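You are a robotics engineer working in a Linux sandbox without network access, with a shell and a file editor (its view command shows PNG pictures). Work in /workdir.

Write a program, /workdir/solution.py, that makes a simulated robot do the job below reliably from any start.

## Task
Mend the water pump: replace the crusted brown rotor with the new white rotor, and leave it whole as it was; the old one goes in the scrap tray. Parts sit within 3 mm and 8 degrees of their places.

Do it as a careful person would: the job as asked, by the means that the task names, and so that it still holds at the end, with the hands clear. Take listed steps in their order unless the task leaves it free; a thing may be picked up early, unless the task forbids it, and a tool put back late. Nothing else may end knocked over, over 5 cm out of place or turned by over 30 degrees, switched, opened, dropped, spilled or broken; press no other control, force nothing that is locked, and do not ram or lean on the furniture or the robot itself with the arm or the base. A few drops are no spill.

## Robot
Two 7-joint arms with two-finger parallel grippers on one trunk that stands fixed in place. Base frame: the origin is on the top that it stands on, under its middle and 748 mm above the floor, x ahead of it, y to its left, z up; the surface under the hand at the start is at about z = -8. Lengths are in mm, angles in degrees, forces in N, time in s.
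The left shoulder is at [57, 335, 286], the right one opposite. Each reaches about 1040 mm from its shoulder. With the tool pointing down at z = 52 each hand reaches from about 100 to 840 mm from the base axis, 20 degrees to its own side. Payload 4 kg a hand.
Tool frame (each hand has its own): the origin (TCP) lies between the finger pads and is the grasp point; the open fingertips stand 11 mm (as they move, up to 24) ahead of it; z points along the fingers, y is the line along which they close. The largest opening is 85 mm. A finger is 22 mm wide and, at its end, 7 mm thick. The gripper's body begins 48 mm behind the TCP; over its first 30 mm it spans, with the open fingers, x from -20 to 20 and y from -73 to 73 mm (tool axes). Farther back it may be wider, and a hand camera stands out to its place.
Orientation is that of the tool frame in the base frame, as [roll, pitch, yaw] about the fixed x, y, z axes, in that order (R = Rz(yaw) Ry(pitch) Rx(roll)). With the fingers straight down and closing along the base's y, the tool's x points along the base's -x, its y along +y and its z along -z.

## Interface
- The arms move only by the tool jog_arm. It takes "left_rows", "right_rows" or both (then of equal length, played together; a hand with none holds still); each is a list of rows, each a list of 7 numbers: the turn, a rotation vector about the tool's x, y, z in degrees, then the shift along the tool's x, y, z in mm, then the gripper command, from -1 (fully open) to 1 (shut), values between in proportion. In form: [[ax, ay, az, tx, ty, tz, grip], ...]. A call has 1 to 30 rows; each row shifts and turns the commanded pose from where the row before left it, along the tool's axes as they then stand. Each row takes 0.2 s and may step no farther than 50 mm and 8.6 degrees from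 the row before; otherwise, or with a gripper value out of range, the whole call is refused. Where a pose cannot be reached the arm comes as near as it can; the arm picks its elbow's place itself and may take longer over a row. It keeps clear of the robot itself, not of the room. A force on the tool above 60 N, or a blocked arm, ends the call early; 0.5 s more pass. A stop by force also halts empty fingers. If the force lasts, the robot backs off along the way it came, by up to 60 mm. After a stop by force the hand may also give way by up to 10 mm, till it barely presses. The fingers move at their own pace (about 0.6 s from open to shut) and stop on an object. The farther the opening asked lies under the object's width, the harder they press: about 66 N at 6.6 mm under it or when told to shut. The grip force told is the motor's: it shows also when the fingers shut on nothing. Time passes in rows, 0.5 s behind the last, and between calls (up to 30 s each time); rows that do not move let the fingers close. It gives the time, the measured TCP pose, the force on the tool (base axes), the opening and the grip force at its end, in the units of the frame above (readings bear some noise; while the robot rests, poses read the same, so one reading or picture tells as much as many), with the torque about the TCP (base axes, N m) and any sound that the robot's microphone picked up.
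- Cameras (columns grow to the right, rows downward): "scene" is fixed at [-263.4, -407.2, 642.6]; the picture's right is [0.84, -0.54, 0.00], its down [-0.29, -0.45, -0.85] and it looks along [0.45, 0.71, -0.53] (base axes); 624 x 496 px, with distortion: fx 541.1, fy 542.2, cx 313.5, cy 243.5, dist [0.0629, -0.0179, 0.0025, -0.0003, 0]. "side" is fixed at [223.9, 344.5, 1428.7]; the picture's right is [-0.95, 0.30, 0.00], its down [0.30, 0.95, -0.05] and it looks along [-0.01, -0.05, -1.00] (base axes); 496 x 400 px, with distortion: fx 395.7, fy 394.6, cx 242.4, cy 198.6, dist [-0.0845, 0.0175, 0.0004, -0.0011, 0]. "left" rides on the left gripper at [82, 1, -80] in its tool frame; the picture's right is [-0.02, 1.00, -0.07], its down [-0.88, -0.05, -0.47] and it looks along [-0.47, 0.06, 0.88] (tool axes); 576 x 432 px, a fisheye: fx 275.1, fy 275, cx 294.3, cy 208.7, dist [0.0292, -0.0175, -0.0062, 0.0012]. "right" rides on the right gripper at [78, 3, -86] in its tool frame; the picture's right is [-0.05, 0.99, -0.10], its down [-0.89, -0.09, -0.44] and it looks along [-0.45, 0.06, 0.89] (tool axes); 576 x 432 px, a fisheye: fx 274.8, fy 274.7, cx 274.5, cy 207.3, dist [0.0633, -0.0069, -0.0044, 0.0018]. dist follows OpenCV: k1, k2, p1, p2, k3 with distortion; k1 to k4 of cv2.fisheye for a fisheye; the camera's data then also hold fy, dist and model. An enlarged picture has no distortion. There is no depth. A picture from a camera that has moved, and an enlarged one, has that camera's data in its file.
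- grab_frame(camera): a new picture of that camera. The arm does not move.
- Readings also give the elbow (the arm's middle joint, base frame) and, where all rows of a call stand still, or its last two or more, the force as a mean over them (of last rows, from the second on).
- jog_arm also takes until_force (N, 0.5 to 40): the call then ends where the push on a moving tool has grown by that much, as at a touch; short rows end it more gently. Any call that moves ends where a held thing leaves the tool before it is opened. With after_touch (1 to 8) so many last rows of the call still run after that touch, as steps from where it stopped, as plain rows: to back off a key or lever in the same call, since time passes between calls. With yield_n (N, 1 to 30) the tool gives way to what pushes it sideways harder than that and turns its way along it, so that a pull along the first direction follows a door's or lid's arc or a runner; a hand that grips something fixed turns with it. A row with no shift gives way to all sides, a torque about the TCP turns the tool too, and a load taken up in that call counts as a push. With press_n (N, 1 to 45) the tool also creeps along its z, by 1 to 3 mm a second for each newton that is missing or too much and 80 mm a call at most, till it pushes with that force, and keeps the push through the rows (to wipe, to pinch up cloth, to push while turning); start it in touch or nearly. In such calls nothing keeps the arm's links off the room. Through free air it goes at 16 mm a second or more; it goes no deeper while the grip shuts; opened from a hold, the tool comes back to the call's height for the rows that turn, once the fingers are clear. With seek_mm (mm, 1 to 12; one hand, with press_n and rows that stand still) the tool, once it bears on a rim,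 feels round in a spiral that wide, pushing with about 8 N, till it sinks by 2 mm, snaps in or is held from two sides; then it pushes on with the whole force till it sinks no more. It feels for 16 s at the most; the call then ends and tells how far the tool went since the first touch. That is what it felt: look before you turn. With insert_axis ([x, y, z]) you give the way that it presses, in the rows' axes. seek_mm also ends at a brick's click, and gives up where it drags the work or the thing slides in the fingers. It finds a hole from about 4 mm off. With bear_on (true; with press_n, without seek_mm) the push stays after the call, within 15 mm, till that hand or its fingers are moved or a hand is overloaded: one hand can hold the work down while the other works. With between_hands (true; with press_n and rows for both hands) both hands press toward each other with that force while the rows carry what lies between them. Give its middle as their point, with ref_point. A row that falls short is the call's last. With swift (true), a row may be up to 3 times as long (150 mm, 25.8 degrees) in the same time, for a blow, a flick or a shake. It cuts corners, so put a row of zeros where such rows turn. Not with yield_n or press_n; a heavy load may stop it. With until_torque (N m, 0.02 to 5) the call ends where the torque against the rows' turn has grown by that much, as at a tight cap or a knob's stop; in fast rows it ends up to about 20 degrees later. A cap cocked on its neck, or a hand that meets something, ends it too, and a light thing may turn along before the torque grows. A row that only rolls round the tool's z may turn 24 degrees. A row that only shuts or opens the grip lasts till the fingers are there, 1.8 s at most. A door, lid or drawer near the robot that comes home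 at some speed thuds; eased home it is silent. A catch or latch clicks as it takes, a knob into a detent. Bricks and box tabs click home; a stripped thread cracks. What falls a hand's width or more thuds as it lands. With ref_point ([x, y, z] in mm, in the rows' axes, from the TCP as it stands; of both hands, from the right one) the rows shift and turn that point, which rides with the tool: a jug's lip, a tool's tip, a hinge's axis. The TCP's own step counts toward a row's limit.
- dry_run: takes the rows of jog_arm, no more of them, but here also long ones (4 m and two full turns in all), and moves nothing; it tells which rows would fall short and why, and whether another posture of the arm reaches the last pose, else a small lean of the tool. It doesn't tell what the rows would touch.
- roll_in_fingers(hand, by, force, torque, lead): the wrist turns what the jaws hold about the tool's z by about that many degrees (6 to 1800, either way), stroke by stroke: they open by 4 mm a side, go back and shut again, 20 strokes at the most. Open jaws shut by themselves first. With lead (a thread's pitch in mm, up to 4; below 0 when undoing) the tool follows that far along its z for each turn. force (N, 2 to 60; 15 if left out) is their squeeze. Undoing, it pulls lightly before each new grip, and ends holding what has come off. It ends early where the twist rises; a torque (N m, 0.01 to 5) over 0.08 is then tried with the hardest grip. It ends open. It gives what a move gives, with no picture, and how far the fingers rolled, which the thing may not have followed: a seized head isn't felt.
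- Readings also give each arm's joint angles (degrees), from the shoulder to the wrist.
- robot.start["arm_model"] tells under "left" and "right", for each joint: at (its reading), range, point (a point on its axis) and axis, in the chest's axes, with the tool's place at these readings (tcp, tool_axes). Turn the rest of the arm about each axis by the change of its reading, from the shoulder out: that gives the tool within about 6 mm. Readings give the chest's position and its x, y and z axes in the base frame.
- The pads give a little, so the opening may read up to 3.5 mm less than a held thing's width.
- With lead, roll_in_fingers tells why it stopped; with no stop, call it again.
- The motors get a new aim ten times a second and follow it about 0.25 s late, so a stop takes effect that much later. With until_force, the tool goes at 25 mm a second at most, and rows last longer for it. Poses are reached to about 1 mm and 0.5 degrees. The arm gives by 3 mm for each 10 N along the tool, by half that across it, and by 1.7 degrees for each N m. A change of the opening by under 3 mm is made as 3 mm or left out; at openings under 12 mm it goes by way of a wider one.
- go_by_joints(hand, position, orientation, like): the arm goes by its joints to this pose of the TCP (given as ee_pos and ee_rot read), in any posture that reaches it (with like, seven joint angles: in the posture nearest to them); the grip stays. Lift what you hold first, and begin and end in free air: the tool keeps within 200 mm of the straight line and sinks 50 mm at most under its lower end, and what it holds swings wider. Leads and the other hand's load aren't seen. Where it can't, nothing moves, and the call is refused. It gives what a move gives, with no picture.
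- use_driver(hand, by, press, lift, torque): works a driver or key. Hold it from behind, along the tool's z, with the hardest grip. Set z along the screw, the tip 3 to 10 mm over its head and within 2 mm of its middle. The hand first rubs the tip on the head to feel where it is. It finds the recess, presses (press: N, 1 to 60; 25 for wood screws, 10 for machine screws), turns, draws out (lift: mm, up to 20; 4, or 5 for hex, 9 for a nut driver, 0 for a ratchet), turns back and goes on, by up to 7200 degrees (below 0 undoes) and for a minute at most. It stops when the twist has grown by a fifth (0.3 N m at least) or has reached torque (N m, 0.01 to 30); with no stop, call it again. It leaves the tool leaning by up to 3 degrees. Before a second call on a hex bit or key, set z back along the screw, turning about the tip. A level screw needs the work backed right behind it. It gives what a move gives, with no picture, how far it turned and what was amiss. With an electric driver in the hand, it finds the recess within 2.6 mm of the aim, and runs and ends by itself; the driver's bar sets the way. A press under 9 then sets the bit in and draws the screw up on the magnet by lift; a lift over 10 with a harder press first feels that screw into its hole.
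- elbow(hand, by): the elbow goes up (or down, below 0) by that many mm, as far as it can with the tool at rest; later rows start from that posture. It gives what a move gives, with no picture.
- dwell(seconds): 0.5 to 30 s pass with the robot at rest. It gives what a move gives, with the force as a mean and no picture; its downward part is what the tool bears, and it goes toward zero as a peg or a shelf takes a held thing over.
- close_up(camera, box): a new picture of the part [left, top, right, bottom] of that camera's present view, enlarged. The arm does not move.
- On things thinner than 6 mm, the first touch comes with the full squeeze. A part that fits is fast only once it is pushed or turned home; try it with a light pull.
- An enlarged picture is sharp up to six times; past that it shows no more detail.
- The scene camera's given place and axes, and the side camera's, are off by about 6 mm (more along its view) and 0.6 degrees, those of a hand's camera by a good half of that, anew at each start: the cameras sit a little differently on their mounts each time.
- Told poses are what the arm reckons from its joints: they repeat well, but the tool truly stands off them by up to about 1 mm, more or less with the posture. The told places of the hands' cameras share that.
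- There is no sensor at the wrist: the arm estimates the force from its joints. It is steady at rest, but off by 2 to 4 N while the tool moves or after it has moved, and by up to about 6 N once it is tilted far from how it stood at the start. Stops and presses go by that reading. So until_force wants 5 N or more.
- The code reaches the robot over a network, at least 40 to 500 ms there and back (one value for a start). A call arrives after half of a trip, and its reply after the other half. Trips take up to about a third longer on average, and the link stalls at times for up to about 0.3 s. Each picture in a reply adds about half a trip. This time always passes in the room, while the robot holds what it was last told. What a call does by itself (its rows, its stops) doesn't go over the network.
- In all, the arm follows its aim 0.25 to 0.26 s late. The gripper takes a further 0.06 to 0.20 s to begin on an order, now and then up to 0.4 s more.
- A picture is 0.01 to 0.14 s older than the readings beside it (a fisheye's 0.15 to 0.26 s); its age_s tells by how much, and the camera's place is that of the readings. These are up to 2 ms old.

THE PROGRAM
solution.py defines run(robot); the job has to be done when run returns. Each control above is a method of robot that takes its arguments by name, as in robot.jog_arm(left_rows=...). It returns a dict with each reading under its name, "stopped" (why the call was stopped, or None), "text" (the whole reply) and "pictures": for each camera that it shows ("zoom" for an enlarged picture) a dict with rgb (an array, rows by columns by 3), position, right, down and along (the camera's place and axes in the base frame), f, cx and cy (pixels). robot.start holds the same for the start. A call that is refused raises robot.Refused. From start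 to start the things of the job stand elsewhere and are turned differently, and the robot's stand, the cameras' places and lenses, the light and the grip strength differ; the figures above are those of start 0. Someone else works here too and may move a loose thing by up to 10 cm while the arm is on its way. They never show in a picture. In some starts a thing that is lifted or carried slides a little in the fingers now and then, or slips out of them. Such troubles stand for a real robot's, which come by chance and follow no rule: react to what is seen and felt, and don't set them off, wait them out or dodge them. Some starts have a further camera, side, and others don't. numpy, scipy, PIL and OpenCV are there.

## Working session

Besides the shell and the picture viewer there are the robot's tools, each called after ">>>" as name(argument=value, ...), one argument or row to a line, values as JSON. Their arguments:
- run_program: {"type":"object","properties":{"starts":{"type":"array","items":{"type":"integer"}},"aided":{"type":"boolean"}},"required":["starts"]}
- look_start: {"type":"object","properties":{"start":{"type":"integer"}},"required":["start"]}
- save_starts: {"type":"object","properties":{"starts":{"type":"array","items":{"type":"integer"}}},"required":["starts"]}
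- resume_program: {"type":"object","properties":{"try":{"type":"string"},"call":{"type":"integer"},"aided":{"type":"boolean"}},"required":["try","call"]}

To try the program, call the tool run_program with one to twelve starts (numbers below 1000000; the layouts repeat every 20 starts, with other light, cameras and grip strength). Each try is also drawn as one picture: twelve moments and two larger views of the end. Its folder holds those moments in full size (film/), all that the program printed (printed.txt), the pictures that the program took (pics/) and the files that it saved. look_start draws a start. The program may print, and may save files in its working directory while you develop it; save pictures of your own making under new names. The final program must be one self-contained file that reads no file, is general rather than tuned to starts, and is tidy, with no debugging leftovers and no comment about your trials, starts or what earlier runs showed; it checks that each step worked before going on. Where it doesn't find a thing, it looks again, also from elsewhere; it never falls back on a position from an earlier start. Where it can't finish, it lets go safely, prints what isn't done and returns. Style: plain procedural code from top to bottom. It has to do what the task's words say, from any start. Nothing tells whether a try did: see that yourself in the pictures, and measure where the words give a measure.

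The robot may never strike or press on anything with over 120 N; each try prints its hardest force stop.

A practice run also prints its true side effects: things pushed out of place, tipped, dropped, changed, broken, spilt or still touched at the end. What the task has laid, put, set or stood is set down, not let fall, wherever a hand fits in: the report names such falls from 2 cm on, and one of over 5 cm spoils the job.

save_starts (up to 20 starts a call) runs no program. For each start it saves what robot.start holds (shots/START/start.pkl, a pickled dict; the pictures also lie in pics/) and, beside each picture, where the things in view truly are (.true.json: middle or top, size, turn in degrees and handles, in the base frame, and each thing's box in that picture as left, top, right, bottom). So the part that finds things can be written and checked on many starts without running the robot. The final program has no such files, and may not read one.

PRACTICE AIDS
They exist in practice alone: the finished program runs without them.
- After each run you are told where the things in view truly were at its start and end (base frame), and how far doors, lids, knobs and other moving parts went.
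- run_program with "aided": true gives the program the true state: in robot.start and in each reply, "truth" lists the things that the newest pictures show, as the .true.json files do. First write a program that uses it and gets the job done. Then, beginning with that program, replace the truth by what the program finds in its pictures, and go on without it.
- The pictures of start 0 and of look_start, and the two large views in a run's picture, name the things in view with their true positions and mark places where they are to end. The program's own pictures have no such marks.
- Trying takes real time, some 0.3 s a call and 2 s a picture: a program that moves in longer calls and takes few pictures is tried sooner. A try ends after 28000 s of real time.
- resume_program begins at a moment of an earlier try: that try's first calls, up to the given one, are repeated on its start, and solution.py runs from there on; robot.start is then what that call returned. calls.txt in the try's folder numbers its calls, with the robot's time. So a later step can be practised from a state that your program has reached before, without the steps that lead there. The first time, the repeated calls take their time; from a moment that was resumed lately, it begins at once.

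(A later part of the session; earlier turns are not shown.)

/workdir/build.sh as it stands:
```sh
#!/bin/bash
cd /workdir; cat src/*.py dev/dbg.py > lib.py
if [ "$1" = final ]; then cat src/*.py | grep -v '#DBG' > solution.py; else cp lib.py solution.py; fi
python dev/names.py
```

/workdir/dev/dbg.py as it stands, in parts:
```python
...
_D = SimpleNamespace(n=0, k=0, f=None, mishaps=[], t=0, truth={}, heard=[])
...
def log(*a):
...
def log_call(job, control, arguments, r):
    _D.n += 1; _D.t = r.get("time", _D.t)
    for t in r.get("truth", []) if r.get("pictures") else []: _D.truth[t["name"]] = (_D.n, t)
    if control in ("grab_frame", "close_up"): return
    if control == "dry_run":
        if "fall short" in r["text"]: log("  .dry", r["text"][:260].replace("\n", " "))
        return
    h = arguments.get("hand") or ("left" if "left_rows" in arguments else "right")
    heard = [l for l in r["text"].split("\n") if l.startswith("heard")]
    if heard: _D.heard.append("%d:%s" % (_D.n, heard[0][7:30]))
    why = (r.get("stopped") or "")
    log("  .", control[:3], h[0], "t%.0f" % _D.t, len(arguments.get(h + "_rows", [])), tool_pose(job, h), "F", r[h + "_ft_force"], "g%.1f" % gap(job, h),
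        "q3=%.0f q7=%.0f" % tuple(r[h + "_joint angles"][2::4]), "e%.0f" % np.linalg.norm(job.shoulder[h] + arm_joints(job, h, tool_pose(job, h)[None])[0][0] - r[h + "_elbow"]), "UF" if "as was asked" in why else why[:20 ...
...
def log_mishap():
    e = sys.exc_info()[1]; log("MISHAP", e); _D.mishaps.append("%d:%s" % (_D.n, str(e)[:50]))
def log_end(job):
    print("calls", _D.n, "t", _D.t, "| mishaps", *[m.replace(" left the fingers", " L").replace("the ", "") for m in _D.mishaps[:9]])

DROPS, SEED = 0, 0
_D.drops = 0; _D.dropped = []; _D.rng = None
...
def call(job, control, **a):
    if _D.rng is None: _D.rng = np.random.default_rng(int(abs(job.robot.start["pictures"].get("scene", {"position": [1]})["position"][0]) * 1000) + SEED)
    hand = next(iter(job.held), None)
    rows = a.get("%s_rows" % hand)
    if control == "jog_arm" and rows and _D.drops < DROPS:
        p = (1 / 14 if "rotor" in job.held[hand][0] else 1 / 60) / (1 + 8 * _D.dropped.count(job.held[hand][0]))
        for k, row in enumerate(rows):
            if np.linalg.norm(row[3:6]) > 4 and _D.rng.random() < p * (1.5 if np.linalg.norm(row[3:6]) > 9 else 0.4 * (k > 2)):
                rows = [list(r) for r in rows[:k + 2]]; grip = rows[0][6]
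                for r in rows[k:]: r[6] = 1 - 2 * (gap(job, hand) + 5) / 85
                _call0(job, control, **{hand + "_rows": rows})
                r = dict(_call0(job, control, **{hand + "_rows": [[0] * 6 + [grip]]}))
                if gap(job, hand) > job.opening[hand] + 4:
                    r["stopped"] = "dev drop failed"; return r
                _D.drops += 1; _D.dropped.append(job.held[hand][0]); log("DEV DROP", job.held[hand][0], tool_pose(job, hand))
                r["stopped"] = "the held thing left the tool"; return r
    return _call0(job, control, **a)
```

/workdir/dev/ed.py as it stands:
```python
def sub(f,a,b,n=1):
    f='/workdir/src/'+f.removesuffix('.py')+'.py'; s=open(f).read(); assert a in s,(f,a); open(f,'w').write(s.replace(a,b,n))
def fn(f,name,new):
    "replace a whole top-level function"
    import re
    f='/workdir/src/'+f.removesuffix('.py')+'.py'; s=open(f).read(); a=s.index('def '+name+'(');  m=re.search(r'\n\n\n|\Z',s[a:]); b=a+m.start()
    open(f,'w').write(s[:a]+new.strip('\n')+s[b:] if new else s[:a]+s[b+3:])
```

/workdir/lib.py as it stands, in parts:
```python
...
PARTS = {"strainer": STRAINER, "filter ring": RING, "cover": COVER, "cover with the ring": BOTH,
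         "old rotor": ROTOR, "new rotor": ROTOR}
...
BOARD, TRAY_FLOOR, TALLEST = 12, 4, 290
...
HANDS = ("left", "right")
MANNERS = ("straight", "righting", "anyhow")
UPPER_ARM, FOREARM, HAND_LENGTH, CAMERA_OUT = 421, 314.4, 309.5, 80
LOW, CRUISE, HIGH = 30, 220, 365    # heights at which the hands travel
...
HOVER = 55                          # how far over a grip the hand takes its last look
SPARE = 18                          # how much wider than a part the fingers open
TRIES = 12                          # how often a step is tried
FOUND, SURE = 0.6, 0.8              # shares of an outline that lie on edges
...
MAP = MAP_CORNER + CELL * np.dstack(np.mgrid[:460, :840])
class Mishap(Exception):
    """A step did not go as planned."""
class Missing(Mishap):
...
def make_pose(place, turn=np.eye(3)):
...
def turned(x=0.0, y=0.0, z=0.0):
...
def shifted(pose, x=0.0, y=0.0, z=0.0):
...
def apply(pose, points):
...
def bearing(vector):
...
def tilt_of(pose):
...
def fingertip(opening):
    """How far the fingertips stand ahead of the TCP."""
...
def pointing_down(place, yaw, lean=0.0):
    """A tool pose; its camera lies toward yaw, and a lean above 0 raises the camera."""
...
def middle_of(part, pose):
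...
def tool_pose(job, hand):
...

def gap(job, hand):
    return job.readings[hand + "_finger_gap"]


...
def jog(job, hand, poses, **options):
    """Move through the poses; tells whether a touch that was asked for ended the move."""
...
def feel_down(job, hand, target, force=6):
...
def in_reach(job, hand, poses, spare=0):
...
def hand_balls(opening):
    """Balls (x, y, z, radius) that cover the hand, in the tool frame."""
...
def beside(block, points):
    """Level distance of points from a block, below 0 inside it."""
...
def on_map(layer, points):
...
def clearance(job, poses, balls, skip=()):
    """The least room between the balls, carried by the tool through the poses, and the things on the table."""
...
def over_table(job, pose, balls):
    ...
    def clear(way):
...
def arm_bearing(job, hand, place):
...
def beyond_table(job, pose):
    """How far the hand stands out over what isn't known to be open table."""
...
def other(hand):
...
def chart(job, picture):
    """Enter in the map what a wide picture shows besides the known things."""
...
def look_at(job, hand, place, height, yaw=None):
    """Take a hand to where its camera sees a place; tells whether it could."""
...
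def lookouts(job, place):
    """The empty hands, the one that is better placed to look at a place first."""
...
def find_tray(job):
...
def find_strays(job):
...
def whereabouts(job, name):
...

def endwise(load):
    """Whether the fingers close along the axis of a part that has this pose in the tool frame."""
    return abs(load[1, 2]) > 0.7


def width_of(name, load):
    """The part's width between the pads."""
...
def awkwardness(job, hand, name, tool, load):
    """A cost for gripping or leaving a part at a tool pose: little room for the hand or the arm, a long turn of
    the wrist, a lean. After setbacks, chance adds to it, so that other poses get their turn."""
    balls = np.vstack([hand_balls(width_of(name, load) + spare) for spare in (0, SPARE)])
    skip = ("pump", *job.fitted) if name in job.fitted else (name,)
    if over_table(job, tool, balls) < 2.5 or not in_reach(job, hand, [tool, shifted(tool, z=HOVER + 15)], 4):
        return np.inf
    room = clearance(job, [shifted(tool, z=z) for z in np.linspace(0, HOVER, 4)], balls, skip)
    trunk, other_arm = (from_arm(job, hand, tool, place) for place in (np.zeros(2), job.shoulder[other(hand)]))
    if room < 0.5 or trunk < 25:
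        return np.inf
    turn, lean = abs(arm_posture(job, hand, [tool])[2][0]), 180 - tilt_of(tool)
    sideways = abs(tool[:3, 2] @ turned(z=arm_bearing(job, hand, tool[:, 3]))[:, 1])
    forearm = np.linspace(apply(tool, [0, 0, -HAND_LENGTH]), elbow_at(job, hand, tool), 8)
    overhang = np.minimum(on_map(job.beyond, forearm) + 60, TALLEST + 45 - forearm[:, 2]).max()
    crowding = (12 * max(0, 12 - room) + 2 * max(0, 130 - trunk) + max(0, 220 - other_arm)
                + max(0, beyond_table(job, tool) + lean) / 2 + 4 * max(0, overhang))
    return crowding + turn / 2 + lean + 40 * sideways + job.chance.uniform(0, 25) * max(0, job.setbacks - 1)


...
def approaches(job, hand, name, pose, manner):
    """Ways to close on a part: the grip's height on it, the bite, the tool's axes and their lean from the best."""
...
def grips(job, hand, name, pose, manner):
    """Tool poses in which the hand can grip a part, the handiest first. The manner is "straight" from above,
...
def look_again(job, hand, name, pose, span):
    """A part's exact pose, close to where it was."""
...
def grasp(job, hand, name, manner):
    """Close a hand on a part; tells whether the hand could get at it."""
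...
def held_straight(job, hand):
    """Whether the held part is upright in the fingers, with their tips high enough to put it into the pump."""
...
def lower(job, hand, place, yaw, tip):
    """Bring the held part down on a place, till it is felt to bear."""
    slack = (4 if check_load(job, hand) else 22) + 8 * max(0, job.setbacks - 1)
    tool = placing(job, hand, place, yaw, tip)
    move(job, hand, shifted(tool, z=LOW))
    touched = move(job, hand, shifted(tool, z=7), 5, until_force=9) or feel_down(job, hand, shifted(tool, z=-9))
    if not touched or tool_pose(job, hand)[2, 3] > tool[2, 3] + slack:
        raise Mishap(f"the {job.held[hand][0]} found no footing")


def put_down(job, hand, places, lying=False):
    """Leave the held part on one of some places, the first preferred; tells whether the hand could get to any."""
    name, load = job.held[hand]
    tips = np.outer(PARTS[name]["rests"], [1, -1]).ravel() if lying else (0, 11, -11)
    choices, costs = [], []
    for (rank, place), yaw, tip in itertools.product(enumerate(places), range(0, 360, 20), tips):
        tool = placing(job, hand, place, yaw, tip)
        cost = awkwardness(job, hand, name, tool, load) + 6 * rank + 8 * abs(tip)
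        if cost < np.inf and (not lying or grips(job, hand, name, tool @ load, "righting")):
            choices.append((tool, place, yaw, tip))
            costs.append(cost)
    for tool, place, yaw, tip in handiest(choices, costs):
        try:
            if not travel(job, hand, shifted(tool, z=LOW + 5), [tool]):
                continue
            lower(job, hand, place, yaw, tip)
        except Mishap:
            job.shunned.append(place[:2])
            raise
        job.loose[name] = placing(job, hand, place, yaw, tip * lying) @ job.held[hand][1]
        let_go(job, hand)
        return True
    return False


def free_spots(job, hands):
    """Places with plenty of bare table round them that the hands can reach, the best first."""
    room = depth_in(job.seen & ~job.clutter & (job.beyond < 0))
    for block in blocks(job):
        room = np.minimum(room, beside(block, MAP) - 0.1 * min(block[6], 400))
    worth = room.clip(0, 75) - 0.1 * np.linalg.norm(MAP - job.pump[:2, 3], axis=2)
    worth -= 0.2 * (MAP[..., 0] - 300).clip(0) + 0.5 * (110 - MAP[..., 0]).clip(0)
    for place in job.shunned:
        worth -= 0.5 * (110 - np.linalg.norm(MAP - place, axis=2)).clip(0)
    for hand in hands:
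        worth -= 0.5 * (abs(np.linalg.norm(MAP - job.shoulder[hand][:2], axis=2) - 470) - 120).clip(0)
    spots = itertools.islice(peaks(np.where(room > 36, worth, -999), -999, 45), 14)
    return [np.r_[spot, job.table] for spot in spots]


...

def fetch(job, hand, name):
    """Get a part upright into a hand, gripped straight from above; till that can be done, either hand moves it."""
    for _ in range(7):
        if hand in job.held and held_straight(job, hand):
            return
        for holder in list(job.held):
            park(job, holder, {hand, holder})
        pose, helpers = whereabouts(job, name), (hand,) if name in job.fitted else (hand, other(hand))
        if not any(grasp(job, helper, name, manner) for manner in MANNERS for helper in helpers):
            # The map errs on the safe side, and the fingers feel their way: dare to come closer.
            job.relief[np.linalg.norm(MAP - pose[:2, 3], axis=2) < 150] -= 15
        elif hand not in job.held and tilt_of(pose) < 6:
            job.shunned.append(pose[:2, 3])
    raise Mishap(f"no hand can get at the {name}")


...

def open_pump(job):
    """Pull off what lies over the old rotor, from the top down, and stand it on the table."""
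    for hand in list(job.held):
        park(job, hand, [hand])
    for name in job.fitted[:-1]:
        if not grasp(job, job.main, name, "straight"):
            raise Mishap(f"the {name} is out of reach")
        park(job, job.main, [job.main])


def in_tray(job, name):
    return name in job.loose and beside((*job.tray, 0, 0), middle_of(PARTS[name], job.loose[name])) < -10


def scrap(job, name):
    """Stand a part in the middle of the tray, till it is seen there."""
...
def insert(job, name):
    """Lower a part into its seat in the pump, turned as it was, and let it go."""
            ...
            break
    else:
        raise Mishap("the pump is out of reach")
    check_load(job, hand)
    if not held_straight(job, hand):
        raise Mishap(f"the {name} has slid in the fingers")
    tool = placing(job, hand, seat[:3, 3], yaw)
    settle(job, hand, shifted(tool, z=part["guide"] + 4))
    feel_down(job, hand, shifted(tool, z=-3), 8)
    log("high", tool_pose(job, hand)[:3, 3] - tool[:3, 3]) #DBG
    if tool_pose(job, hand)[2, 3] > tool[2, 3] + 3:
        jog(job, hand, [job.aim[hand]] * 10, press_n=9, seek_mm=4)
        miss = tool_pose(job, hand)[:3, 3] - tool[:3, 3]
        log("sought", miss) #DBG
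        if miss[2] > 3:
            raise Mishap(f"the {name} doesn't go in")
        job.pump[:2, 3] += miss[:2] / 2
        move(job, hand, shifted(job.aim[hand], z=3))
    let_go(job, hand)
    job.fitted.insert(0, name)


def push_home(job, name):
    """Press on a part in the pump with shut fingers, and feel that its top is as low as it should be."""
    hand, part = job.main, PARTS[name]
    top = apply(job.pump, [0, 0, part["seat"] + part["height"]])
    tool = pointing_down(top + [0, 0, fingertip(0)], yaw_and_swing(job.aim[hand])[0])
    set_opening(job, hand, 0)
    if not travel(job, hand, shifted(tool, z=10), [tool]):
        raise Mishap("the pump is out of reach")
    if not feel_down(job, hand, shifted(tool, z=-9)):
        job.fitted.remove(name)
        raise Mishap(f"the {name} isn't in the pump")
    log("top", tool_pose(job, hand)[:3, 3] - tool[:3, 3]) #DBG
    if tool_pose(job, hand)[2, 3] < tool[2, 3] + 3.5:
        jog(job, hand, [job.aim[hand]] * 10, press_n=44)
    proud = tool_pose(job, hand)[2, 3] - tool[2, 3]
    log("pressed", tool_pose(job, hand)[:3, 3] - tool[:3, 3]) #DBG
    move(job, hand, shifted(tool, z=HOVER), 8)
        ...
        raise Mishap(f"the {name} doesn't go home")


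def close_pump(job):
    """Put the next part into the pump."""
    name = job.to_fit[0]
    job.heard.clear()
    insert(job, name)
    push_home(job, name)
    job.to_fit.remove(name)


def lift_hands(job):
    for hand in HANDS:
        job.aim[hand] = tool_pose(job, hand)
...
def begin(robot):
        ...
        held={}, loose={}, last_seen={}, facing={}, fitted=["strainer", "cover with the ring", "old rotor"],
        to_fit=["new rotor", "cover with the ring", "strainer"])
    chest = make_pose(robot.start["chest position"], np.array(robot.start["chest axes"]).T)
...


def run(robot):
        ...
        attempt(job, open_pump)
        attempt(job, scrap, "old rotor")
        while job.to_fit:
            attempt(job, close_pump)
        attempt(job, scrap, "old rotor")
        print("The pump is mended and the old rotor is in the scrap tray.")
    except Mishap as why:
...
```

```bash
cd /workdir && ./L 032_start220 158 186 150 | grep -v "no way" | tail -22; grep -c "no way" runs/032_start220/log.txt; ./L 032_start223 181 205 140; python mont.py 1 840x460 $(ls runs/032_start220/map* | tail -1)
```

```text
158   . jog r t315 13 <298.0 26.9 148.4 y58 t179.4> g13.6 q3=9 q7=7 e16 stopped in row 8 (right hand): the held thing left the tool
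158 MISHAP the old rotor left the fingers
158 STEP scrap old rotor
159   . jog r t317 7 <298.6 27.2 204.2 y58 t179.4> g13.6 q3=9 q7=6 e13 
161   . jog r t320 6 <297.6 27.2 302.0 y56 t179.8> g13.6 q3=9 q7=3 e8 
163 fit64 identify old rotor 0.70 <267.0 95.9 1.5 y88 t80.9> d [21.5 -19.4 10.0]
181   . jog r t376 11 <244.0 103.9 115.5 y67 t179.9> g13.6 q3=4 q7=3 e6 
182 fit81 inspect old rotor 0.79 <266.6 94.1 1.7 y88 t80.9> d [-0.4 -1.7 0.1]
182 fit82 leaning old rotor 0.74 <266.9 95.4 2.3 y91 t79.7> d [-0.1 -0.5 0.8]
184   . jog r t386 14 <320.3 -61.3 302.0 y46 t179.8> g13.6 q3=12 q7=3 e8 
185 tray [320.7 -62.2 81.9 58.1 47.1]
185 MISHAP no hand can get at the old rotor
185 STEP scrap old rotor

0
181   . jog r t307 1 <324.5 184.7 30.3 y51 t179.7> g52.0 q3=-2 q7=-13 e12 
182   . jog r t309 7 <324.8 185.0 46.2 y51 t179.7> g52.0 q3=-2 q7=-13 e12 
183   . jog r t311 6 <324.8 185.0 90.8 y51 t179.7> g52.0 q3=-2 q7=-13 e13 
185   . jog r t314 10 <210.4 98.0 164.3 y81 t179.8> g52.0 q3=-10 q7=5 e31 
186 fit37 sight strainer 0.90 <210.6 97.8 126.7 y-96 t0.3> d [0.0 0.3 0.0]
187   . jog r t316 2 <210.7 98.7 152.1 y81 t179.6> g52.0 q3=-10 q7=5 e32 
188   . jog r t321 26 <210.6 99.4 117.6 y81 t179.5> g52.0 q3=-10 q7=4 e33 UF
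188 high [-0.2 1.3 13.3]
189   . jog r t331 10 <212.6 96.8 113.9 y81 t178.7> g52.0 q3=-11 q7=5 e35 stopped in row 10 (right hand): it sank and bears again, or is hel
189 sought [1.8 -1.3 9.6]
189 MISHAP the strainer doesn't go in
189 STEP close_pump
190   . jog r t333 7 <212.4 96.9 170.1 y81 t178.7> g52.0 q3=-12 q7=6 e34  heard: pop
192   . jog r t335 4 <210.8 98.6 164.8 y81 t179.7> g52.0 q3=-12 q7=5 e34 
193 fit38 sight strainer 0.88 <210.5 98.4 127.2 y-96 t0.1> d [-0.3 -0.2 0.0]
193 fit39 tipped strainer 0.87 <210.6 98.7 127.1 y-96 t0.4> d [-0.2 0.1 -0.0]
194   . jog r t338 2 <211.8 97.8 152.2 y81 t179.7> g52.0 q3=-11 q7=5 e34 
195   . jog r t339 2 <210.5 99.0 152.0 y82 t179.8> g52.0 q3=-11 q7=4 e34 
196   . jog r t340 2 <211.7 97.9 153.1 y81 t179.5> g52.0 q3=-11 q7=5 e34 
197   . jog r t341 2 <210.6 98.5 151.5 y82 t179.4> g52.0 q3=-11 q7=4 e34 
198   . jog r t347 26 <210.6 98.3 105.6 y82 t179.4> g52.0 q3=-10 q7=3 e36 UF
198 high [-0.5 -0.0 1.3]
199   . jog r t349 1 <210.6 98.3 105.4 y82 t179.4> g70.3 q3=-10 q7=3 e36 
200   . jog r t350 4 <211.0 98.2 160.6 y82 t179.4> g70.3 q3=-12 q7=4 e35 
201   . jog r t352 1 <211.1 98.3 159.8 y82 t179.4> g0.0 q3=-12 q7=4 e34 
202   . go_ r t354 0 <211.0 98.2 160.0 y82 t179.4> g0.0 q3=-1 q7=10 e8 
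204   . jog r t355 4 <211.0 98.1 149.2 y82 t179.9> g0.0 q3=-1 q7=10 e9 
205   . jog r t358 10 <210.7 98.4 139.9 y82 t179.9> g0.0 q3=-1 q7=10 e9 UF
205 top [-0.2 0.3 0.9]
```

View /workdir/pics/m.png

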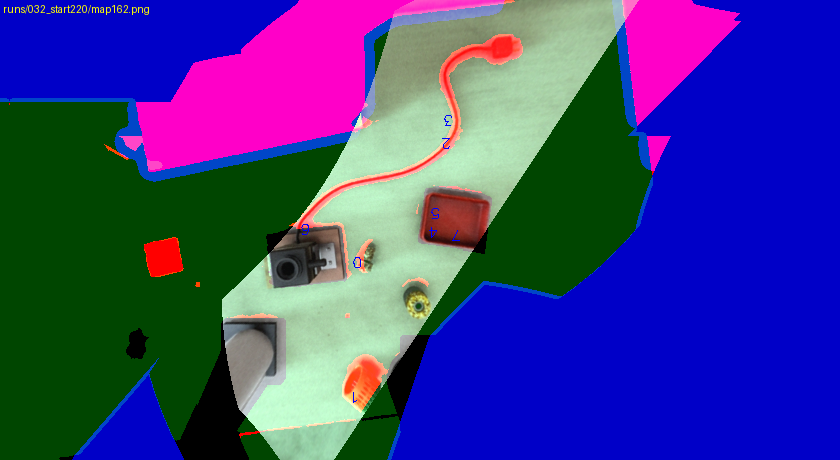

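```bash
cd /workdir && ls dev; grep " pump <" runs/032_start220/log.txt; cat > /tmp/g.py <<'E'
import sys; sys.path.insert(0,'/workdir')
from lib import *
import pickle
f=pickle.load(open('runs/032_start220/f081.pkl','rb')); pose=f[5][1]; T=f[7]
z=np.zeros(MAP.shape[:2])
job=SimpleNamespace(shoulder={'left':np.array([60,330,286.]),'right':np.array([60,-330,286.])},table=T,pump=make_pose([244,227,T],turned(z=-84)),tray=(320.7,-62.2,81.9,58.1,47.1),fitted=[],loose={'old rotor':pose,'cover with the ring':make_pose([165,8,T])},relief=z-200,beyond=z-100,chance=np.random.default_rng(0),setbacks=0)
name='old rotor'
for hand in HANDS:
  for m in MANNERS: print(hand,m,len(grips(job,hand,name,pose,m)))
for m in MANNERS:
  for height,bite,axes,lean in approaches(job,'right',name,pose,m):
    tool = make_pose(apply(pose, [0, 0, height]), axes)
    width = width_of(name, shifted(np.linalg.inv(tool) @ pose, z=20))
    tool = tool @ make_pose([0, 0, bite - fingertip(width)])
    balls = np.vstack([hand_balls(width + spare) for spare in (0, SPARE)])
    print(m,height,lean,'yaw %.0f'%bearing(axes[:,0]),'over %.1f room %.1f'%(over_table(job,tool,balls),clearance(job,[shifted(tool, z=z) for z in np.linspace(0, HOVER, 4)],balls,(name,))),[in_reach(job,h,[tool,shifted(tool,z=70)],4) for h in HANDS])
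E
python /tmp/g.py
```

```text
base.py
dbg.py
ed.py
grasps.py
last.py
names.py
show.py
sum.py
t1.py
t10.py
t11.py
t12.py
t13.py
t2.py
t3.py
t4.py
t5.py
t6.py
t7.py
t8.py
t9.py
viz.py
41 pump <244.5 227.2 -8.4 y-84 t0.0> table -8.44
left straight 0
left righting 0
left anyhow 10
right straight 0
right righting 0
right anyhow 10
righting 32 0 yaw 160 over 6.7 room -1.4 [False, True]
righting 32 6 yaw 160 over 4.2 room -0.2 [False, True]
righting 32 -6 yaw 160 over 7.2 room -1.3 [False, True]
righting 32 12 yaw 160 over -10.4 room 3.4 [False, True]
righting 32 -12 yaw 160 over 7.8 room -1.8 [False, True]
righting 32 24 yaw 160 over -39.4 room 2.3 [False, True]
righting 32 -24 yaw 160 over 9.0 room -4.1 [False, True]
righting 32 0 yaw -20 over 6.7 room -1.4 [False, True]
righting 32 6 yaw -20 over 6.2 room -0.2 [False, True]
righting 32 -6 yaw -20 over 7.2 room -1.3 [False, True]
righting 32 12 yaw -20 over 5.8 room 3.4 [False, True]
righting 32 -12 yaw -20 over 7.8 room -1.8 [False, True]
righting 32 24 yaw -20 over 0.9 room 2.3 [False, True]
righting 32 -24 yaw -20 over 9.0 room -4.1 [False, True]
anyhow 32 0 yaw 160 over 10.7 room -0.5 [True, True]
anyhow 9 0 yaw 160 over 7.1 room 9.1 [True, True]
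anyhow 32 6 yaw 160 over 10.1 room -2.9 [True, True]
anyhow 9 6 yaw 160 over 6.4 room 5.0 [True, True]
anyhow 32 -6 yaw 160 over 10.1 room 1.7 [False, True]
anyhow 9 -6 yaw 160 over 6.4 room 14.0 [False, True]
anyhow 32 12 yaw 160 over 9.4 room -4.6 [False, True]
anyhow 9 12 yaw 160 over 5.8 room 1.8 [False, True]
anyhow 32 -12 yaw 160 over 9.4 room 3.6 [False, True]
anyhow 9 -12 yaw 160 over 5.8 room 19.2 [False, True]
anyhow 32 24 yaw 160 over 8.2 room -3.9 [False, True]
anyhow 9 24 yaw 160 over 4.6 room -4.2 [False, True]
anyhow 32 -24 yaw 160 over 8.2 room 9.9 [False, True]
anyhow 9 -24 yaw 160 over 4.6 room 29.2 [False, True]
anyhow 32 0 yaw -20 over 10.7 room -0.5 [True, True]
anyhow 9 0 yaw -20 over 7.1 room 9.1 [True, True]
anyhow 32 6 yaw -20 over 10.1 room -2.9 [True, True]
anyhow 9 6 yaw -20 over 6.4 room 5.0 [True, True]
anyhow 32 -6 yaw -20 over 10.1 room 1.7 [True, True]
anyhow 9 -6 yaw -20 over 6.4 room 14.0 [True, True]
anyhow 32 12 yaw -20 over 9.4 room -4.6 [False, True]
anyhow 9 12 yaw -20 over 5.8 room 1.8 [False, True]
anyhow 32 -12 yaw -20 over 9.4 room 3.6 [True, True]
anyhow 9 -12 yaw -20 over 5.8 room 19.2 [True, True]
anyhow 32 24 yaw -20 over 8.2 room -3.9 [False, True]
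anyhow 9 24 yaw -20 over 4.6 room -4.2 [False, True]
anyhow 32 -24 yaw -20 over 8.2 room 9.9 [True, True]
anyhow 9 -24 yaw -20 over 4.6 room 29.2 [True, True]
anyhow 24.0 -48 yaw -120 over -1.4 room 1.6 [True, False]
anyhow 24.0 -36 yaw -116 over 3.0 room 7.0 [True, True]
anyhow 24.0 -24 yaw -114 over 4.3 room 25.2 [True, True]
anyhow 24.0 -12 yaw -112 over 5.7 room 35.0 [True, True]
anyhow 24.0 0 yaw -110 over 7.0 room 33.3 [True, False]
anyhow 24.0 12 yaw -108 over 5.7 room 28.5 [True, False]
anyhow 24.0 24 yaw -106 over 4.3 room 6.9 [True, False]
anyhow 24.0 36 yaw -103 over 3.0 room -13.2 [False, False]
anyhow 24.0 48 yaw -100 over 1.7 room -16.7 [False, False]
anyhow 24.0 -48 yaw 80 over -1.4 room -16.7 [True, False]
anyhow 24.0 -36 yaw 77 over 3.0 room -8.4 [True, True]
anyhow 24.0 -24 yaw 74 over 4.3 room -8.4 [True, True]
anyhow 24.0 -12 yaw 72 over 5.7 room 5.8 [True, True]
anyhow 24.0 0 yaw 70 over 7.0 room 26.9 [True, True]
anyhow 24.0 12 yaw 68 over 5.7 room 35.0 [True, True]
anyhow 24.0 24 yaw 66 over 4.3 room 36.7 [True, True]
anyhow 24.0 36 yaw 64 over 3.0 room 28.6 [True, False]
anyhow 24.0 48 yaw 60 over 1.7 room 8.6 [True, False]
```

```bash
cd /workdir && grep -n "grab_frame" runs/032_start220/calls.txt | tr '\n' ' '; ls runs/032_start220/pics | grep -v zoom | grep png | tr '\n' ' '; cat runs/032_start220/pics/$(ls runs/032_start220/pics | grep right.json | tail -1) | tr -d ' \n'; cat dev/base.py | head -30
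```

```text
1:1 0.2 s grab_frame 2:2 0.5 s grab_frame 6:6 8.4 s grab_frame 41:41 66.3 s grab_frame 44:44 71.0 s grab_frame 47:47 75.6 s grab_frame 49:49 79.7 s grab_frame 53:53 88.7 s grab_frame 59:59 99.5 s grab_frame 85:85 173.8 s grab_frame 101:101 219.7 s grab_frame 145:145 294.3 s grab_frame 162:162 320.5 s grab_frame 185:185 385.8 s grab_frame 188:188 390.0 s grab_frame 191:191 394.3 s grab_frame 194:194 398.4 s grab_frame 197:197 402.4 s grab_frame 200:200 406.4 s grab_frame 203:203 410.7 s grab_frame 206:206 414.8 s grab_frame 209:209 418.9 s grab_frame 212:212 423.1 s grab_frame 215:215 427.2 s grab_frame 000_left.png 000_right.png 000_scene.png 000_side.png 001_left.png 002_right.png 007_right.png 050_right.png 053_right.png 057_right.png 059_scene.png 064_side.png 072_right.png 106_right.png 126_left.png 175_right.png 194_right.png 220_right.png 223_right.png 227_right.png 230_right.png 233_right.png 236_right.png 239_right.png 242_right.png 246_right.png 249_right.png 252_right.png {"position":[370.8,-2.2,382.8],"right":[0.7371,-0.675,0.0324],"down":[-0.6305,-0.6697,0.3925],"along":[-0.2433,-0.3097,-0.9192],"f":291.6,"cx":285.1,"cy":203.0,"fy":291.5,"dist":[0.0299,-0.0082,-0.0027,0.0023],"model":"fisheye","age_s":0.163}import numpy as np, cv2
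from scipy.spatial.transform import Rotation as Rot
S={}
def note(r,tag=''):
    S.update({k:v for k,v in r.items() if k!='pictures'})
    h=S['h']
    extra=[l for l in r['text'].split('\n') if not l.startswith(('left_','right_','chest','time','right joints','left joints','stopped'))]
    extra=[e for e in extra if not e.startswith('stops so')]
    if extra or r.get('stopped') or not tag.startswith('go'): print(tag,S['time'],S[h+'_ee_pos'],S[h+'_ee_rot'],'F',S[h+'_ft_force'],'gap',S[h+'_finger_gap'],S[h+'_finger_force'],(r.get('stopped') or '').replace("the force on the tool changed by as much as was asked; the commanded pose now lies on the row's line, as far along as the tool got",'UF')[:230],extra)
    return r
def pose(h):
    return np.array(S[h+'_ee_pos'],float),Rot.from_euler('xyz',S[h+'_ee_rot'],degrees=True).as_matrix()
def down(yaw):
    return Rot.from_euler('xyz',[180,0,yaw],degrees=True).as_matrix()
def rows_to(p0,R0,p1,R1,w,step=40,turn=8):
    rv=Rot.from_matrix(R0.T@R1).as_rotvec(degrees=True)
    n=max(1,int(np.ceil(np.linalg.norm(p1-p0)/step)),int(np.ceil(np.linalg.norm(rv)/turn)))
    rows=[];R=R0
    for i in range(n):
        rows.append([*map(float,rv/n),*map(float,R.T@(p1-p0)/n),float(np.clip(1-2*w/85,-1,1))])
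        R=R@Rot.from_rotvec(rv/n,degrees=True).as_matrix()
    return rows
def go(robot,p,R,w,step=40,tag='go',**kw):
    h=S['h'];p0,R0=S.get('cmd'+h) or pose(h)
    S['cmd'+h]=(np.array(p,float),R)
    rows=rows_to(p0,R0,np.array(p,float),R,w,step)
    for i in range(0,len(rows),30):
        r=note(robot.jog_arm(**{h+'_rows':rows[i:i+30]},**kw),tag+str(np.round(p,1)))
        if r['stopped']:
            d=(np.array(p,float)-p0);d/=np.linalg.norm(d)+1e-9
```

```bash
cd /workdir && df -h . | tail -1 && cat >> /tmp/g.py <<'E'
print('=====')
import json
def load(k,run='032_start220'):
    p=json.load(open(f'runs/{run}/pics/{k}.json')); p['rgb']=cv2.imread(f'runs/{run}/pics/{k}.png')[...,::-1].copy()
    for a in('position','right','down','along'): p[a]=np.array(p[a])
    p['tool']=pointing_down(0,bearing(-p['along'])); return p
n=np.zeros(MAP.shape[:2],bool); job.charted=n.copy();job.seen=n.copy();job.clutter=n.copy();job.beyond=z+1
for k in '001_left 002_right 007_right 050_right 053_right 057_right 072_right 106_right 126_left 175_right 194_right 220_right'.split():
    chart(job,load(k)); print(k,on_map(job.beyond,np.array([244,102])),on_map(job.relief,np.array([244,102])),[len(grips(job,h,name,pose,'anyhow')) for h in HANDS])
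E
python /tmp/g.py | sed -n '/=====/,$p'; grep " l t" runs/032_start220/log.txt | tail -3 | cut -c1-120;  ./L 032_start220 183 191 150
```

```text
/dev/vda        252G   18G   64G  22% /
=====
001_left -54.72559 -200.0 [10, 10]
002_right -54.72559 -200.0 [10, 10]
007_right -84.688385 -200.0 [10, 10]
050_right -84.688385 -200.0 [10, 10]
053_right -215.5567 -200.0 [10, 10]
057_right -215.5567 -200.0 [10, 10]
072_right -215.5567 -200.0 [10, 10]
106_right -215.5567 -200.0 [10, 10]
126_left -215.5567 -200.0 [10, 10]
175_right -215.5567 -200.0 [10, 10]
194_right -180.7876 -200.0 [10, 10]
220_right -182.0 -200.0 [10, 10]
8   . go_ l t12 0 <297.8 528.8 364.9 y160 t179.7> F [-1.3 0.1 0.4] g85.2 q3=5 q7=-120 e6 
10   . jog l t16 11 <277.7 589.9 219.9 y130 t179.6> F [-0.3 1.0 0.2] g85.2 q3=5 q7=-79 e1 
100   . jog l t219 16 <265.8 497.4 301.9 y49 t179.7> F [-1.1 -0.1 -0.8] g85.2 q3=0 q7=-10 e6 
184   . jog r t386 14 <320.3 -61.3 302.0 y46 t179.8> g13.6 q3=12 q7=3 e8 
185 tray [320.7 -62.2 81.9 58.1 47.1]
185 MISHAP no hand can get at the old rotor
185 STEP scrap old rotor
187   . jog r t390 4 <320.7 -61.7 301.5 y46 t179.7> g13.6 q3=12 q7=2 e8 
188 tray [320.4 -62.2 81.9 58.1 47.4]
188 MISHAP no hand can get at the old rotor
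188 STEP scrap old rotor
190   . jog r t394 4 <320.1 -62.7 301.7 y46 t179.7> g13.6 q3=12 q7=2 e7 
191 tray [320.2 -61.7 81.9 58.0 47.1]
191 MISHAP no hand can get at the old rotor
191 STEP scrap old rotor
```

```bash
cd /workdir && grep "strainer" runs/032_start220/log.txt | tail -2 | cut -c1-120; ./L 032_start230 185 226 125 | grep -v "tipped" | awk 'NR<4 || /fit|MISHAP|UF|left the/'; awk '{ if (match($0,/<[-0-9.]+/)) { x=substr($0,RSTART+1,RLENGTH-1)+0; if (x>330 && /\. (jog|go_)/) print } }' runs/032_start224/log.txt | cut -c1-125 | head -20
```

```text
116 fit56 sight strainer 0.86 <248.0 74.1 27.2 y-96 t0.1> d [-0.2 0.2 0.0]
116 fit57 tipped strainer 0.86 <248.1 74.6 27.3 y-96 t0.3> d [-0.0 0.7 0.2]
185   . jog r t295 9 <295.3 214.3 83.6 y60 t173.9> g12.4 q3=-10 q7=-11 e33 stopped in row 9 (right hand): the held thing left
185 MISHAP the new rotor left the fingers
185 STEP close_pump
191 fit32 identify new rotor 0.75 <283.1 233.2 6.3 y102 t81.0> d [-14.0 -6.7 10.2]
194 fit33 inspect new rotor 0.80 <283.1 233.7 6.4 y102 t81.0> d [-0.0 0.5 0.1]
198 fit34 sight new rotor 0.83 <284.5 233.5 6.4 y102 t81.0> d [1.4 -0.2 -0.0]
200   . jog r t319 12 <316.5 254.4 39.8 y31 t165.0> g43.6 q3=0 q7=-30 e5 UF
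200 MISHAP the fingers met something on their way to the new rotor
205 fit36 sight new rotor 0.84 <284.1 233.7 6.4 y102 t81.0> d [-0.3 0.2 -0.0]
206   . jog r t328 12 <317.3 255.7 36.7 y31 t165.6> g43.6 q3=0 q7=-30 e6 UF
206 MISHAP the fingers met something on their way to the new rotor
210 fit38 sight new rotor 0.84 <283.7 233.8 6.4 y102 t81.0> d [-0.4 0.2 0.0]
213 fit40 sight new rotor 0.87 <284.7 234.0 6.4 y102 t81.0> d [1.0 0.2 -0.0]
224 fit42 sight new rotor 0.83 <23.5 142.0 31.8 y-136 t11.1> d [-0.2 0.3 -0.0]
225 MISHAP the new rotor left the fingers
5   . jog l t10 16 <342.2 26.4 301.5 y-64 t179.9> F [0.0 1.4 -0.9] g85.3 q3=-0 q7=17 e7 
8   . go_ r t16 0 <353.1 -431.0 364.9 y-139 t179.9> F [0.6 -0.5 0.3] g85.3 q3=4 q7=-120 e5 
10   . jog r t20 14 <394.0 -389.4 219.9 y-90 t179.8> F [-0.3 -0.5 0.6] g85.3 q3=-6 q7=-81 e12 
86   . jog l t159 12 <334.4 152.2 51.1 y-20 t179.8> F [-0.1 -0.5 -1.0] g43.6 q3=7 q7=-4 e13 
88   . jog l t162 1 <334.4 152.1 46.5 y-20 t179.8> F [-0.1 -0.1 -1.5] g43.6 q3=7 q7=-4 e13 
89   . jog l t164 5 <334.3 152.6 23.6 y-20 t179.7> F [1.2 0.7 -1.4] g43.6 q3=6 q7=-3 e10 
90   . jog l t166 9 <334.3 152.3 16.3 y-20 t179.6> F [0.1 -1.0 -1.1] g43.6 q3=5 q7=-3 e10 UF
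91   . jog l t168 1 <334.2 152.2 16.3 y-20 t179.6> F [0.3 -1.4 -1.6] g62.6 q3=5 q7=-3 e10 
92   . jog l t170 4 <333.8 152.6 71.3 y-20 t179.6> F [0.4 0.6 -1.2] g62.6 q3=8 q7=-5 e15 
148   . jog l t276 12 <333.0 152.0 70.8 y-24 t179.7> F [0.6 -0.2 -1.6] g0.0 q3=11 q7=3 e22 
149   . jog l t278 1 <333.0 151.7 71.1 y-24 t179.6> F [0.6 0.0 -2.0] g62.6 q3=11 q7=3 e22 
151   . jog l t281 2 <334.4 152.4 71.0 y-24 t179.7> F [-0.5 0.4 -2.4] g62.6 q3=12 q7=2 e23 
152   . jog l t284 12 <334.8 152.5 15.7 y-24 t179.6> F [0.7 1.3 -0.7] g62.6 q3=7 q7=4 e16 
153   . jog l t286 1 <334.6 152.7 16.1 y-24 t179.6> F [0.4 1.9 -0.7] g62.6 q3=7 q7=4 e16 
155   . jog l t288 2 <334.1 151.9 17.1 y-24 t179.7> F [1.0 0.9 -2.3] g62.6 q3=6 q7=5 e14 
156   . jog l t290 1 <334.6 151.2 17.4 y-24 t179.7> F [1.5 0.5 -1.4] g43.9 q3=6 q7=5 e14 
157   . jog l t292 7 <334.7 151.5 33.3 y-24 t179.8> F [-0.5 1.2 -2.2] g43.9 q3=8 q7=4 e17 
158   . jog l t294 3 <334.6 152.2 53.7 y-24 t179.7> F [0.7 -1.4 -1.9] g43.9 q3=9 q7=4 e19 
```

```bash
cd /workdir && cp -r src src_032 && cat > /tmp/p.py <<'E'
import sys; sys.path.insert(0,'/workdir/dev')
from ed import *
sub('i_task','''    crowding = (12 * max(0, 12 - room) + 2 * max(0, 130 - trunk) + max(0, 220 - other_arm)
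                + max(0, beyond_table(job, tool) + lean) / 2 + 4 * max(0, overhang))
''','''    beyond = beyond_table(job, tool)
    crowding = (12 * max(0, 12 - room) + 2 * max(0, 130 - trunk) + max(0, 220 - other_arm)
                + max(0, beyond + lean) / 2 + 2 * np.clip(beyond + 25, 0, 60) + 4 * max(0, overhang))
''')
sub('i_task','''def put_down(job, hand, places, lying=False):
    """Leave the held part on one of some places, the first preferred; tells whether the hand could get to any."""
''','''def rest_on(job, hand, places, lying):
    """Stand or lay the held part on one of some places, the first preferred; tells whether the hand got to any."""
''')
sub('i_task','''(not lying or grips(job''','''(not lying or name == "old rotor" or grips(job''')
sub('i_task','''def free_spots(''','''def put_down(job, hand, places):
    """Leave the held part on one of some places: upright if it can be done, though the old rotor may stay lying."""
    name, load = job.held[hand]
    lying = name == "old rotor" and tilt_of(job.aim[hand] @ load) > 45
    return rest_on(job, hand, places, lying) or rest_on(job, hand, places, not lying)


def free_spots(''')
fn('i_task','park','''
def park(job, *takers):
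    """Leave what is held on a free spot, where its holder and the takers can reach it."""
    for hand, (name, _) in list(job.held.items()):
        if not put_down(job, hand, free_spots(job, {hand, *takers})):
            raise Mishap(f"there is no room for the {name}")


def take(job, hands, name):
    """Grip a part in the best manner that one of the hands can; gives that hand, or None."""
    manners = ("straight", "anyhow", "righting") if name == "old rotor" else ("straight", "righting", "anyhow")
    return next((hand for manner in manners for hand in hands if grasp(job, hand, name, manner)), None)


def clear_round(job, name, place):
    """Move away the loose part next to one that no hand can get at. With no such part, dare to come closer to
    other things: the map errs on the safe side, and the fingers feel their way."""
    job.shunned.append(place)
    others = [(np.linalg.norm(pose[:2, 3] - place), part) for part, pose in job.loose.items() if part != name]
    for distance, neighbour in sorted(others):
        if distance < 120 and not in_tray(job, neighbour):
            pose = job.loose[neighbour]
            hands = lookouts(job, pose[:2, 3])
            if look_at(job, hands[0], pose[:3, 3], 150):
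                look_again(job, hands[0], neighbour, pose, 14)
            if take(job, hands, neighbour):
                park(job, job.main)
                return
    job.relief[np.linalg.norm(MAP - place, axis=2) < 150] -= 15


def pick_up(job, hand, name):
    """Take a part with a hand, or else with the other one; gives the hand that has it."""
    for _ in range(7):
        pose = whereabouts(job, name)
        holder = take(job, [job.main] if name in job.fitted else [hand, other(hand)], name)
        if holder:
            if holder != hand and name not in job.fitted and (tilt_of(pose) < 6 or name == "old rotor"):
                job.shunned.append(pose[:2, 3])
            return holder
        clear_round(job, name, pose[:2, 3])
    raise Mishap(f"no hand can get at the {name}")
''')
sub('i_task','holder != hand and name not in job.fitted and','holder != hand and')
fn('i_task','fetch','''
def fetch(job, name):
    """Get a part upright into the main hand, gripped from above; till that can be done, either hand moves it."""
    for _ in range(7):
        if job.main in job.held and job.held[job.main][0] == name and held_straight(job, job.main):
            return
        park(job, job.main)
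        pick_up(job, job.main, name)
    raise Mishap(f"the {name} can't be stood up")
''')
fn('i_task','open_pump','''
def open_pump(job):
    """Pull off what lies over the old rotor, from the top down, and stand it on the table."""
    park(job)
    for name in job.fitted[:-1]:
        pick_up(job, job.main, name)
        park(job)
''')
fn('i_task','in_tray','')
sub('i_task','''def endwise(''','''def in_tray(job, name):
    return name in job.loose and beside((*job.tray, 0, 0), middle_of(PARTS[name], job.loose[name])) < -10


def endwise(''')
fn('i_task','scrap','''
def scrap_old_rotor(job):
    """Set the old rotor down in the middle of the tray, till it is seen there."""
    name = "old rotor"
    park(job)
    for _ in range(6):
        find_tray(job)
        if in_tray(job, name) and (job.scrapped or job.setbacks > 3):
            return
        place = np.array([*job.tray[:2], job.table + TRAY_FLOOR])
        tool = pointing_down(place + [0, 0, 57], arm_bearing(job, job.main, place))
        hand = job.main if in_reach(job, job.main, [tool], 10) else other(job.main)
        holder = pick_up(job, hand, name)
        job.scrapped = put_down(job, holder, [place])
        if job.scrapped:
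            look_again(job, holder, name, job.loose[name], 6)
        else:
            park(job, hand)
    raise Mishap("the old rotor doesn't get into the scrap tray")
''')
sub('i_task','    fetch(job, hand, name)\n    seat, way','    fetch(job, name)\n    seat, way')
sub('i_task','''    feel_down(job, hand, shifted(tool, z=-3), 8)
    log("high", tool_pose(job, hand)[:3, 3] - tool[:3, 3]) #DBG
    if tool_pose(job, hand)[2, 3] > tool[2, 3] + 3:
        jog(job, hand, [job.aim[hand]] * 10, press_n=9, seek_mm=4)
        miss = tool_pose(job, hand)[:3, 3] - tool[:3, 3]
        log("sought", miss) #DBG
        if miss[2] > 3:
            raise Mishap(f"the {name} doesn't go in")
        job.pump[:2, 3] += miss[:2] / 2
''','''    for _ in range(2):
        if offset(job, hand, tool)[2] > 3:
            feel_down(job, hand, shifted(tool, z=-3), 8)
            log("high", offset(job, hand, tool)) #DBG
    if offset(job, hand, tool)[2] > 3:
        jog(job, hand, [job.aim[hand]] * 10, press_n=9, seek_mm=4)
        log("sought", offset(job, hand, tool)) #DBG
        if offset(job, hand, tool)[2] > 3:
            # The part below may be the cause, or may come loose as this one is drawn back: fit that anew.
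            job.to_fit[:0] = job.fitted[:1]
            raise Mishap(f"the {name} doesn't go in")
        job.pump[:2, 3] += offset(job, hand, tool)[:2] / 2
''')
sub('e_motion','''def gap(''','''def offset(job, hand, pose):
    return tool_pose(job, hand)[:3, 3] - pose[:3, 3]


def gap(''')
sub('i_task','tool_pose(job, hand)[2, 3] > tool[2, 3] + slack','offset(job, hand, tool)[2] > slack')
sub('i_task','tool_pose(job, hand)[2, 3] < tool[2, 3] + 3.5','offset(job, hand, tool)[2] < 3.5')
sub('i_task','proud = tool_pose(job, hand)[2, 3] - tool[2, 3]','proud = offset(job, hand, tool)[2]')
fn('i_task','close_pump','''
def close_pump(job):
    """Fit the new rotor, and then what lay over the old one, from the bottom up."""
    while job.to_fit:
        name = job.to_fit[0]
        job.heard.clear()
        insert(job, name)
        push_home(job, name)
        job.to_fit.remove(name)
        job.setbacks = 0
''')
fn('i_task','attempt','''
def attempt(job, step):
    """Do a step; if it goes wrong, find what has strayed and do it again from there."""
    job.setbacks = 0
    for tries_left in reversed(range(TRIES)):
        try:
            log("STEP", step.__name__) #DBG
            if job.setbacks:
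                lift_hands(job)
            if step not in (find_pump, find_tray):
                find_strays(job)
            step(job)
            return
        except Mishap as mishap:
            log_mishap() #DBG
            job.setbacks = min(job.setbacks + 1, 5)
            if not tries_left or isinstance(mishap, Missing):
                raise
''')
sub('b_parts','TRIES = 12','TRIES = 14')
sub('b_parts','MANNERS = ("straight", "righting", "anyhow")\n','')
sub('y_begin','''        attempt(job, scrap, "old rotor")
        while job.to_fit:
            attempt(job, close_pump)
        attempt(job, scrap, "old rotor")
''','''        attempt(job, scrap_old_rotor)
        attempt(job, close_pump)
        attempt(job, scrap_old_rotor)    # only a look, unless someone has moved it meanwhile
''')
sub('y_begin','"cover with the ring", "strainer"])','"cover with the ring", "strainer"], scrapped=False)')
E
python /tmp/p.py && sed -i 's/^DROPS, SEED = 0, 0/DROPS, SEED = 2, 0/' dev/dbg.py && python - <<'E'
s=open('/workdir/dev/dbg.py').read()
s=s.replace('''_D.mishaps.append("%d:%s" % (_D.n, str(e)[:50]))''','''_D.mishaps.append("%d:%s" % (_D.n, str(e)[:50]))
    if any(w in str(e) for w in ("no hand", "no room", "can't be", "doesn't get")) and len(_D.mishaps) < 8:
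        pickle.dump({k: v for k, v in vars(_D.job).items() if k != "robot"}, open("job%03d.pkl" % _D.n, "wb"))''')
s=s.replace("    _D.n += 1;","    _D.job = job; _D.n += 1;")
s=s.replace('(1 / 14 if "rotor" in job.held[hand][0] else 1 / 60)','(1 / 20 if "rotor" in job.held[hand][0] else 1 / 200)')
open('/workdir/dev/dbg.py','w').write(s)
E
./build.sh && awk 'length>120 {print FILENAME": "FNR": "$0}' src/*.py | grep -v DBG
```

```text
unused set()
```

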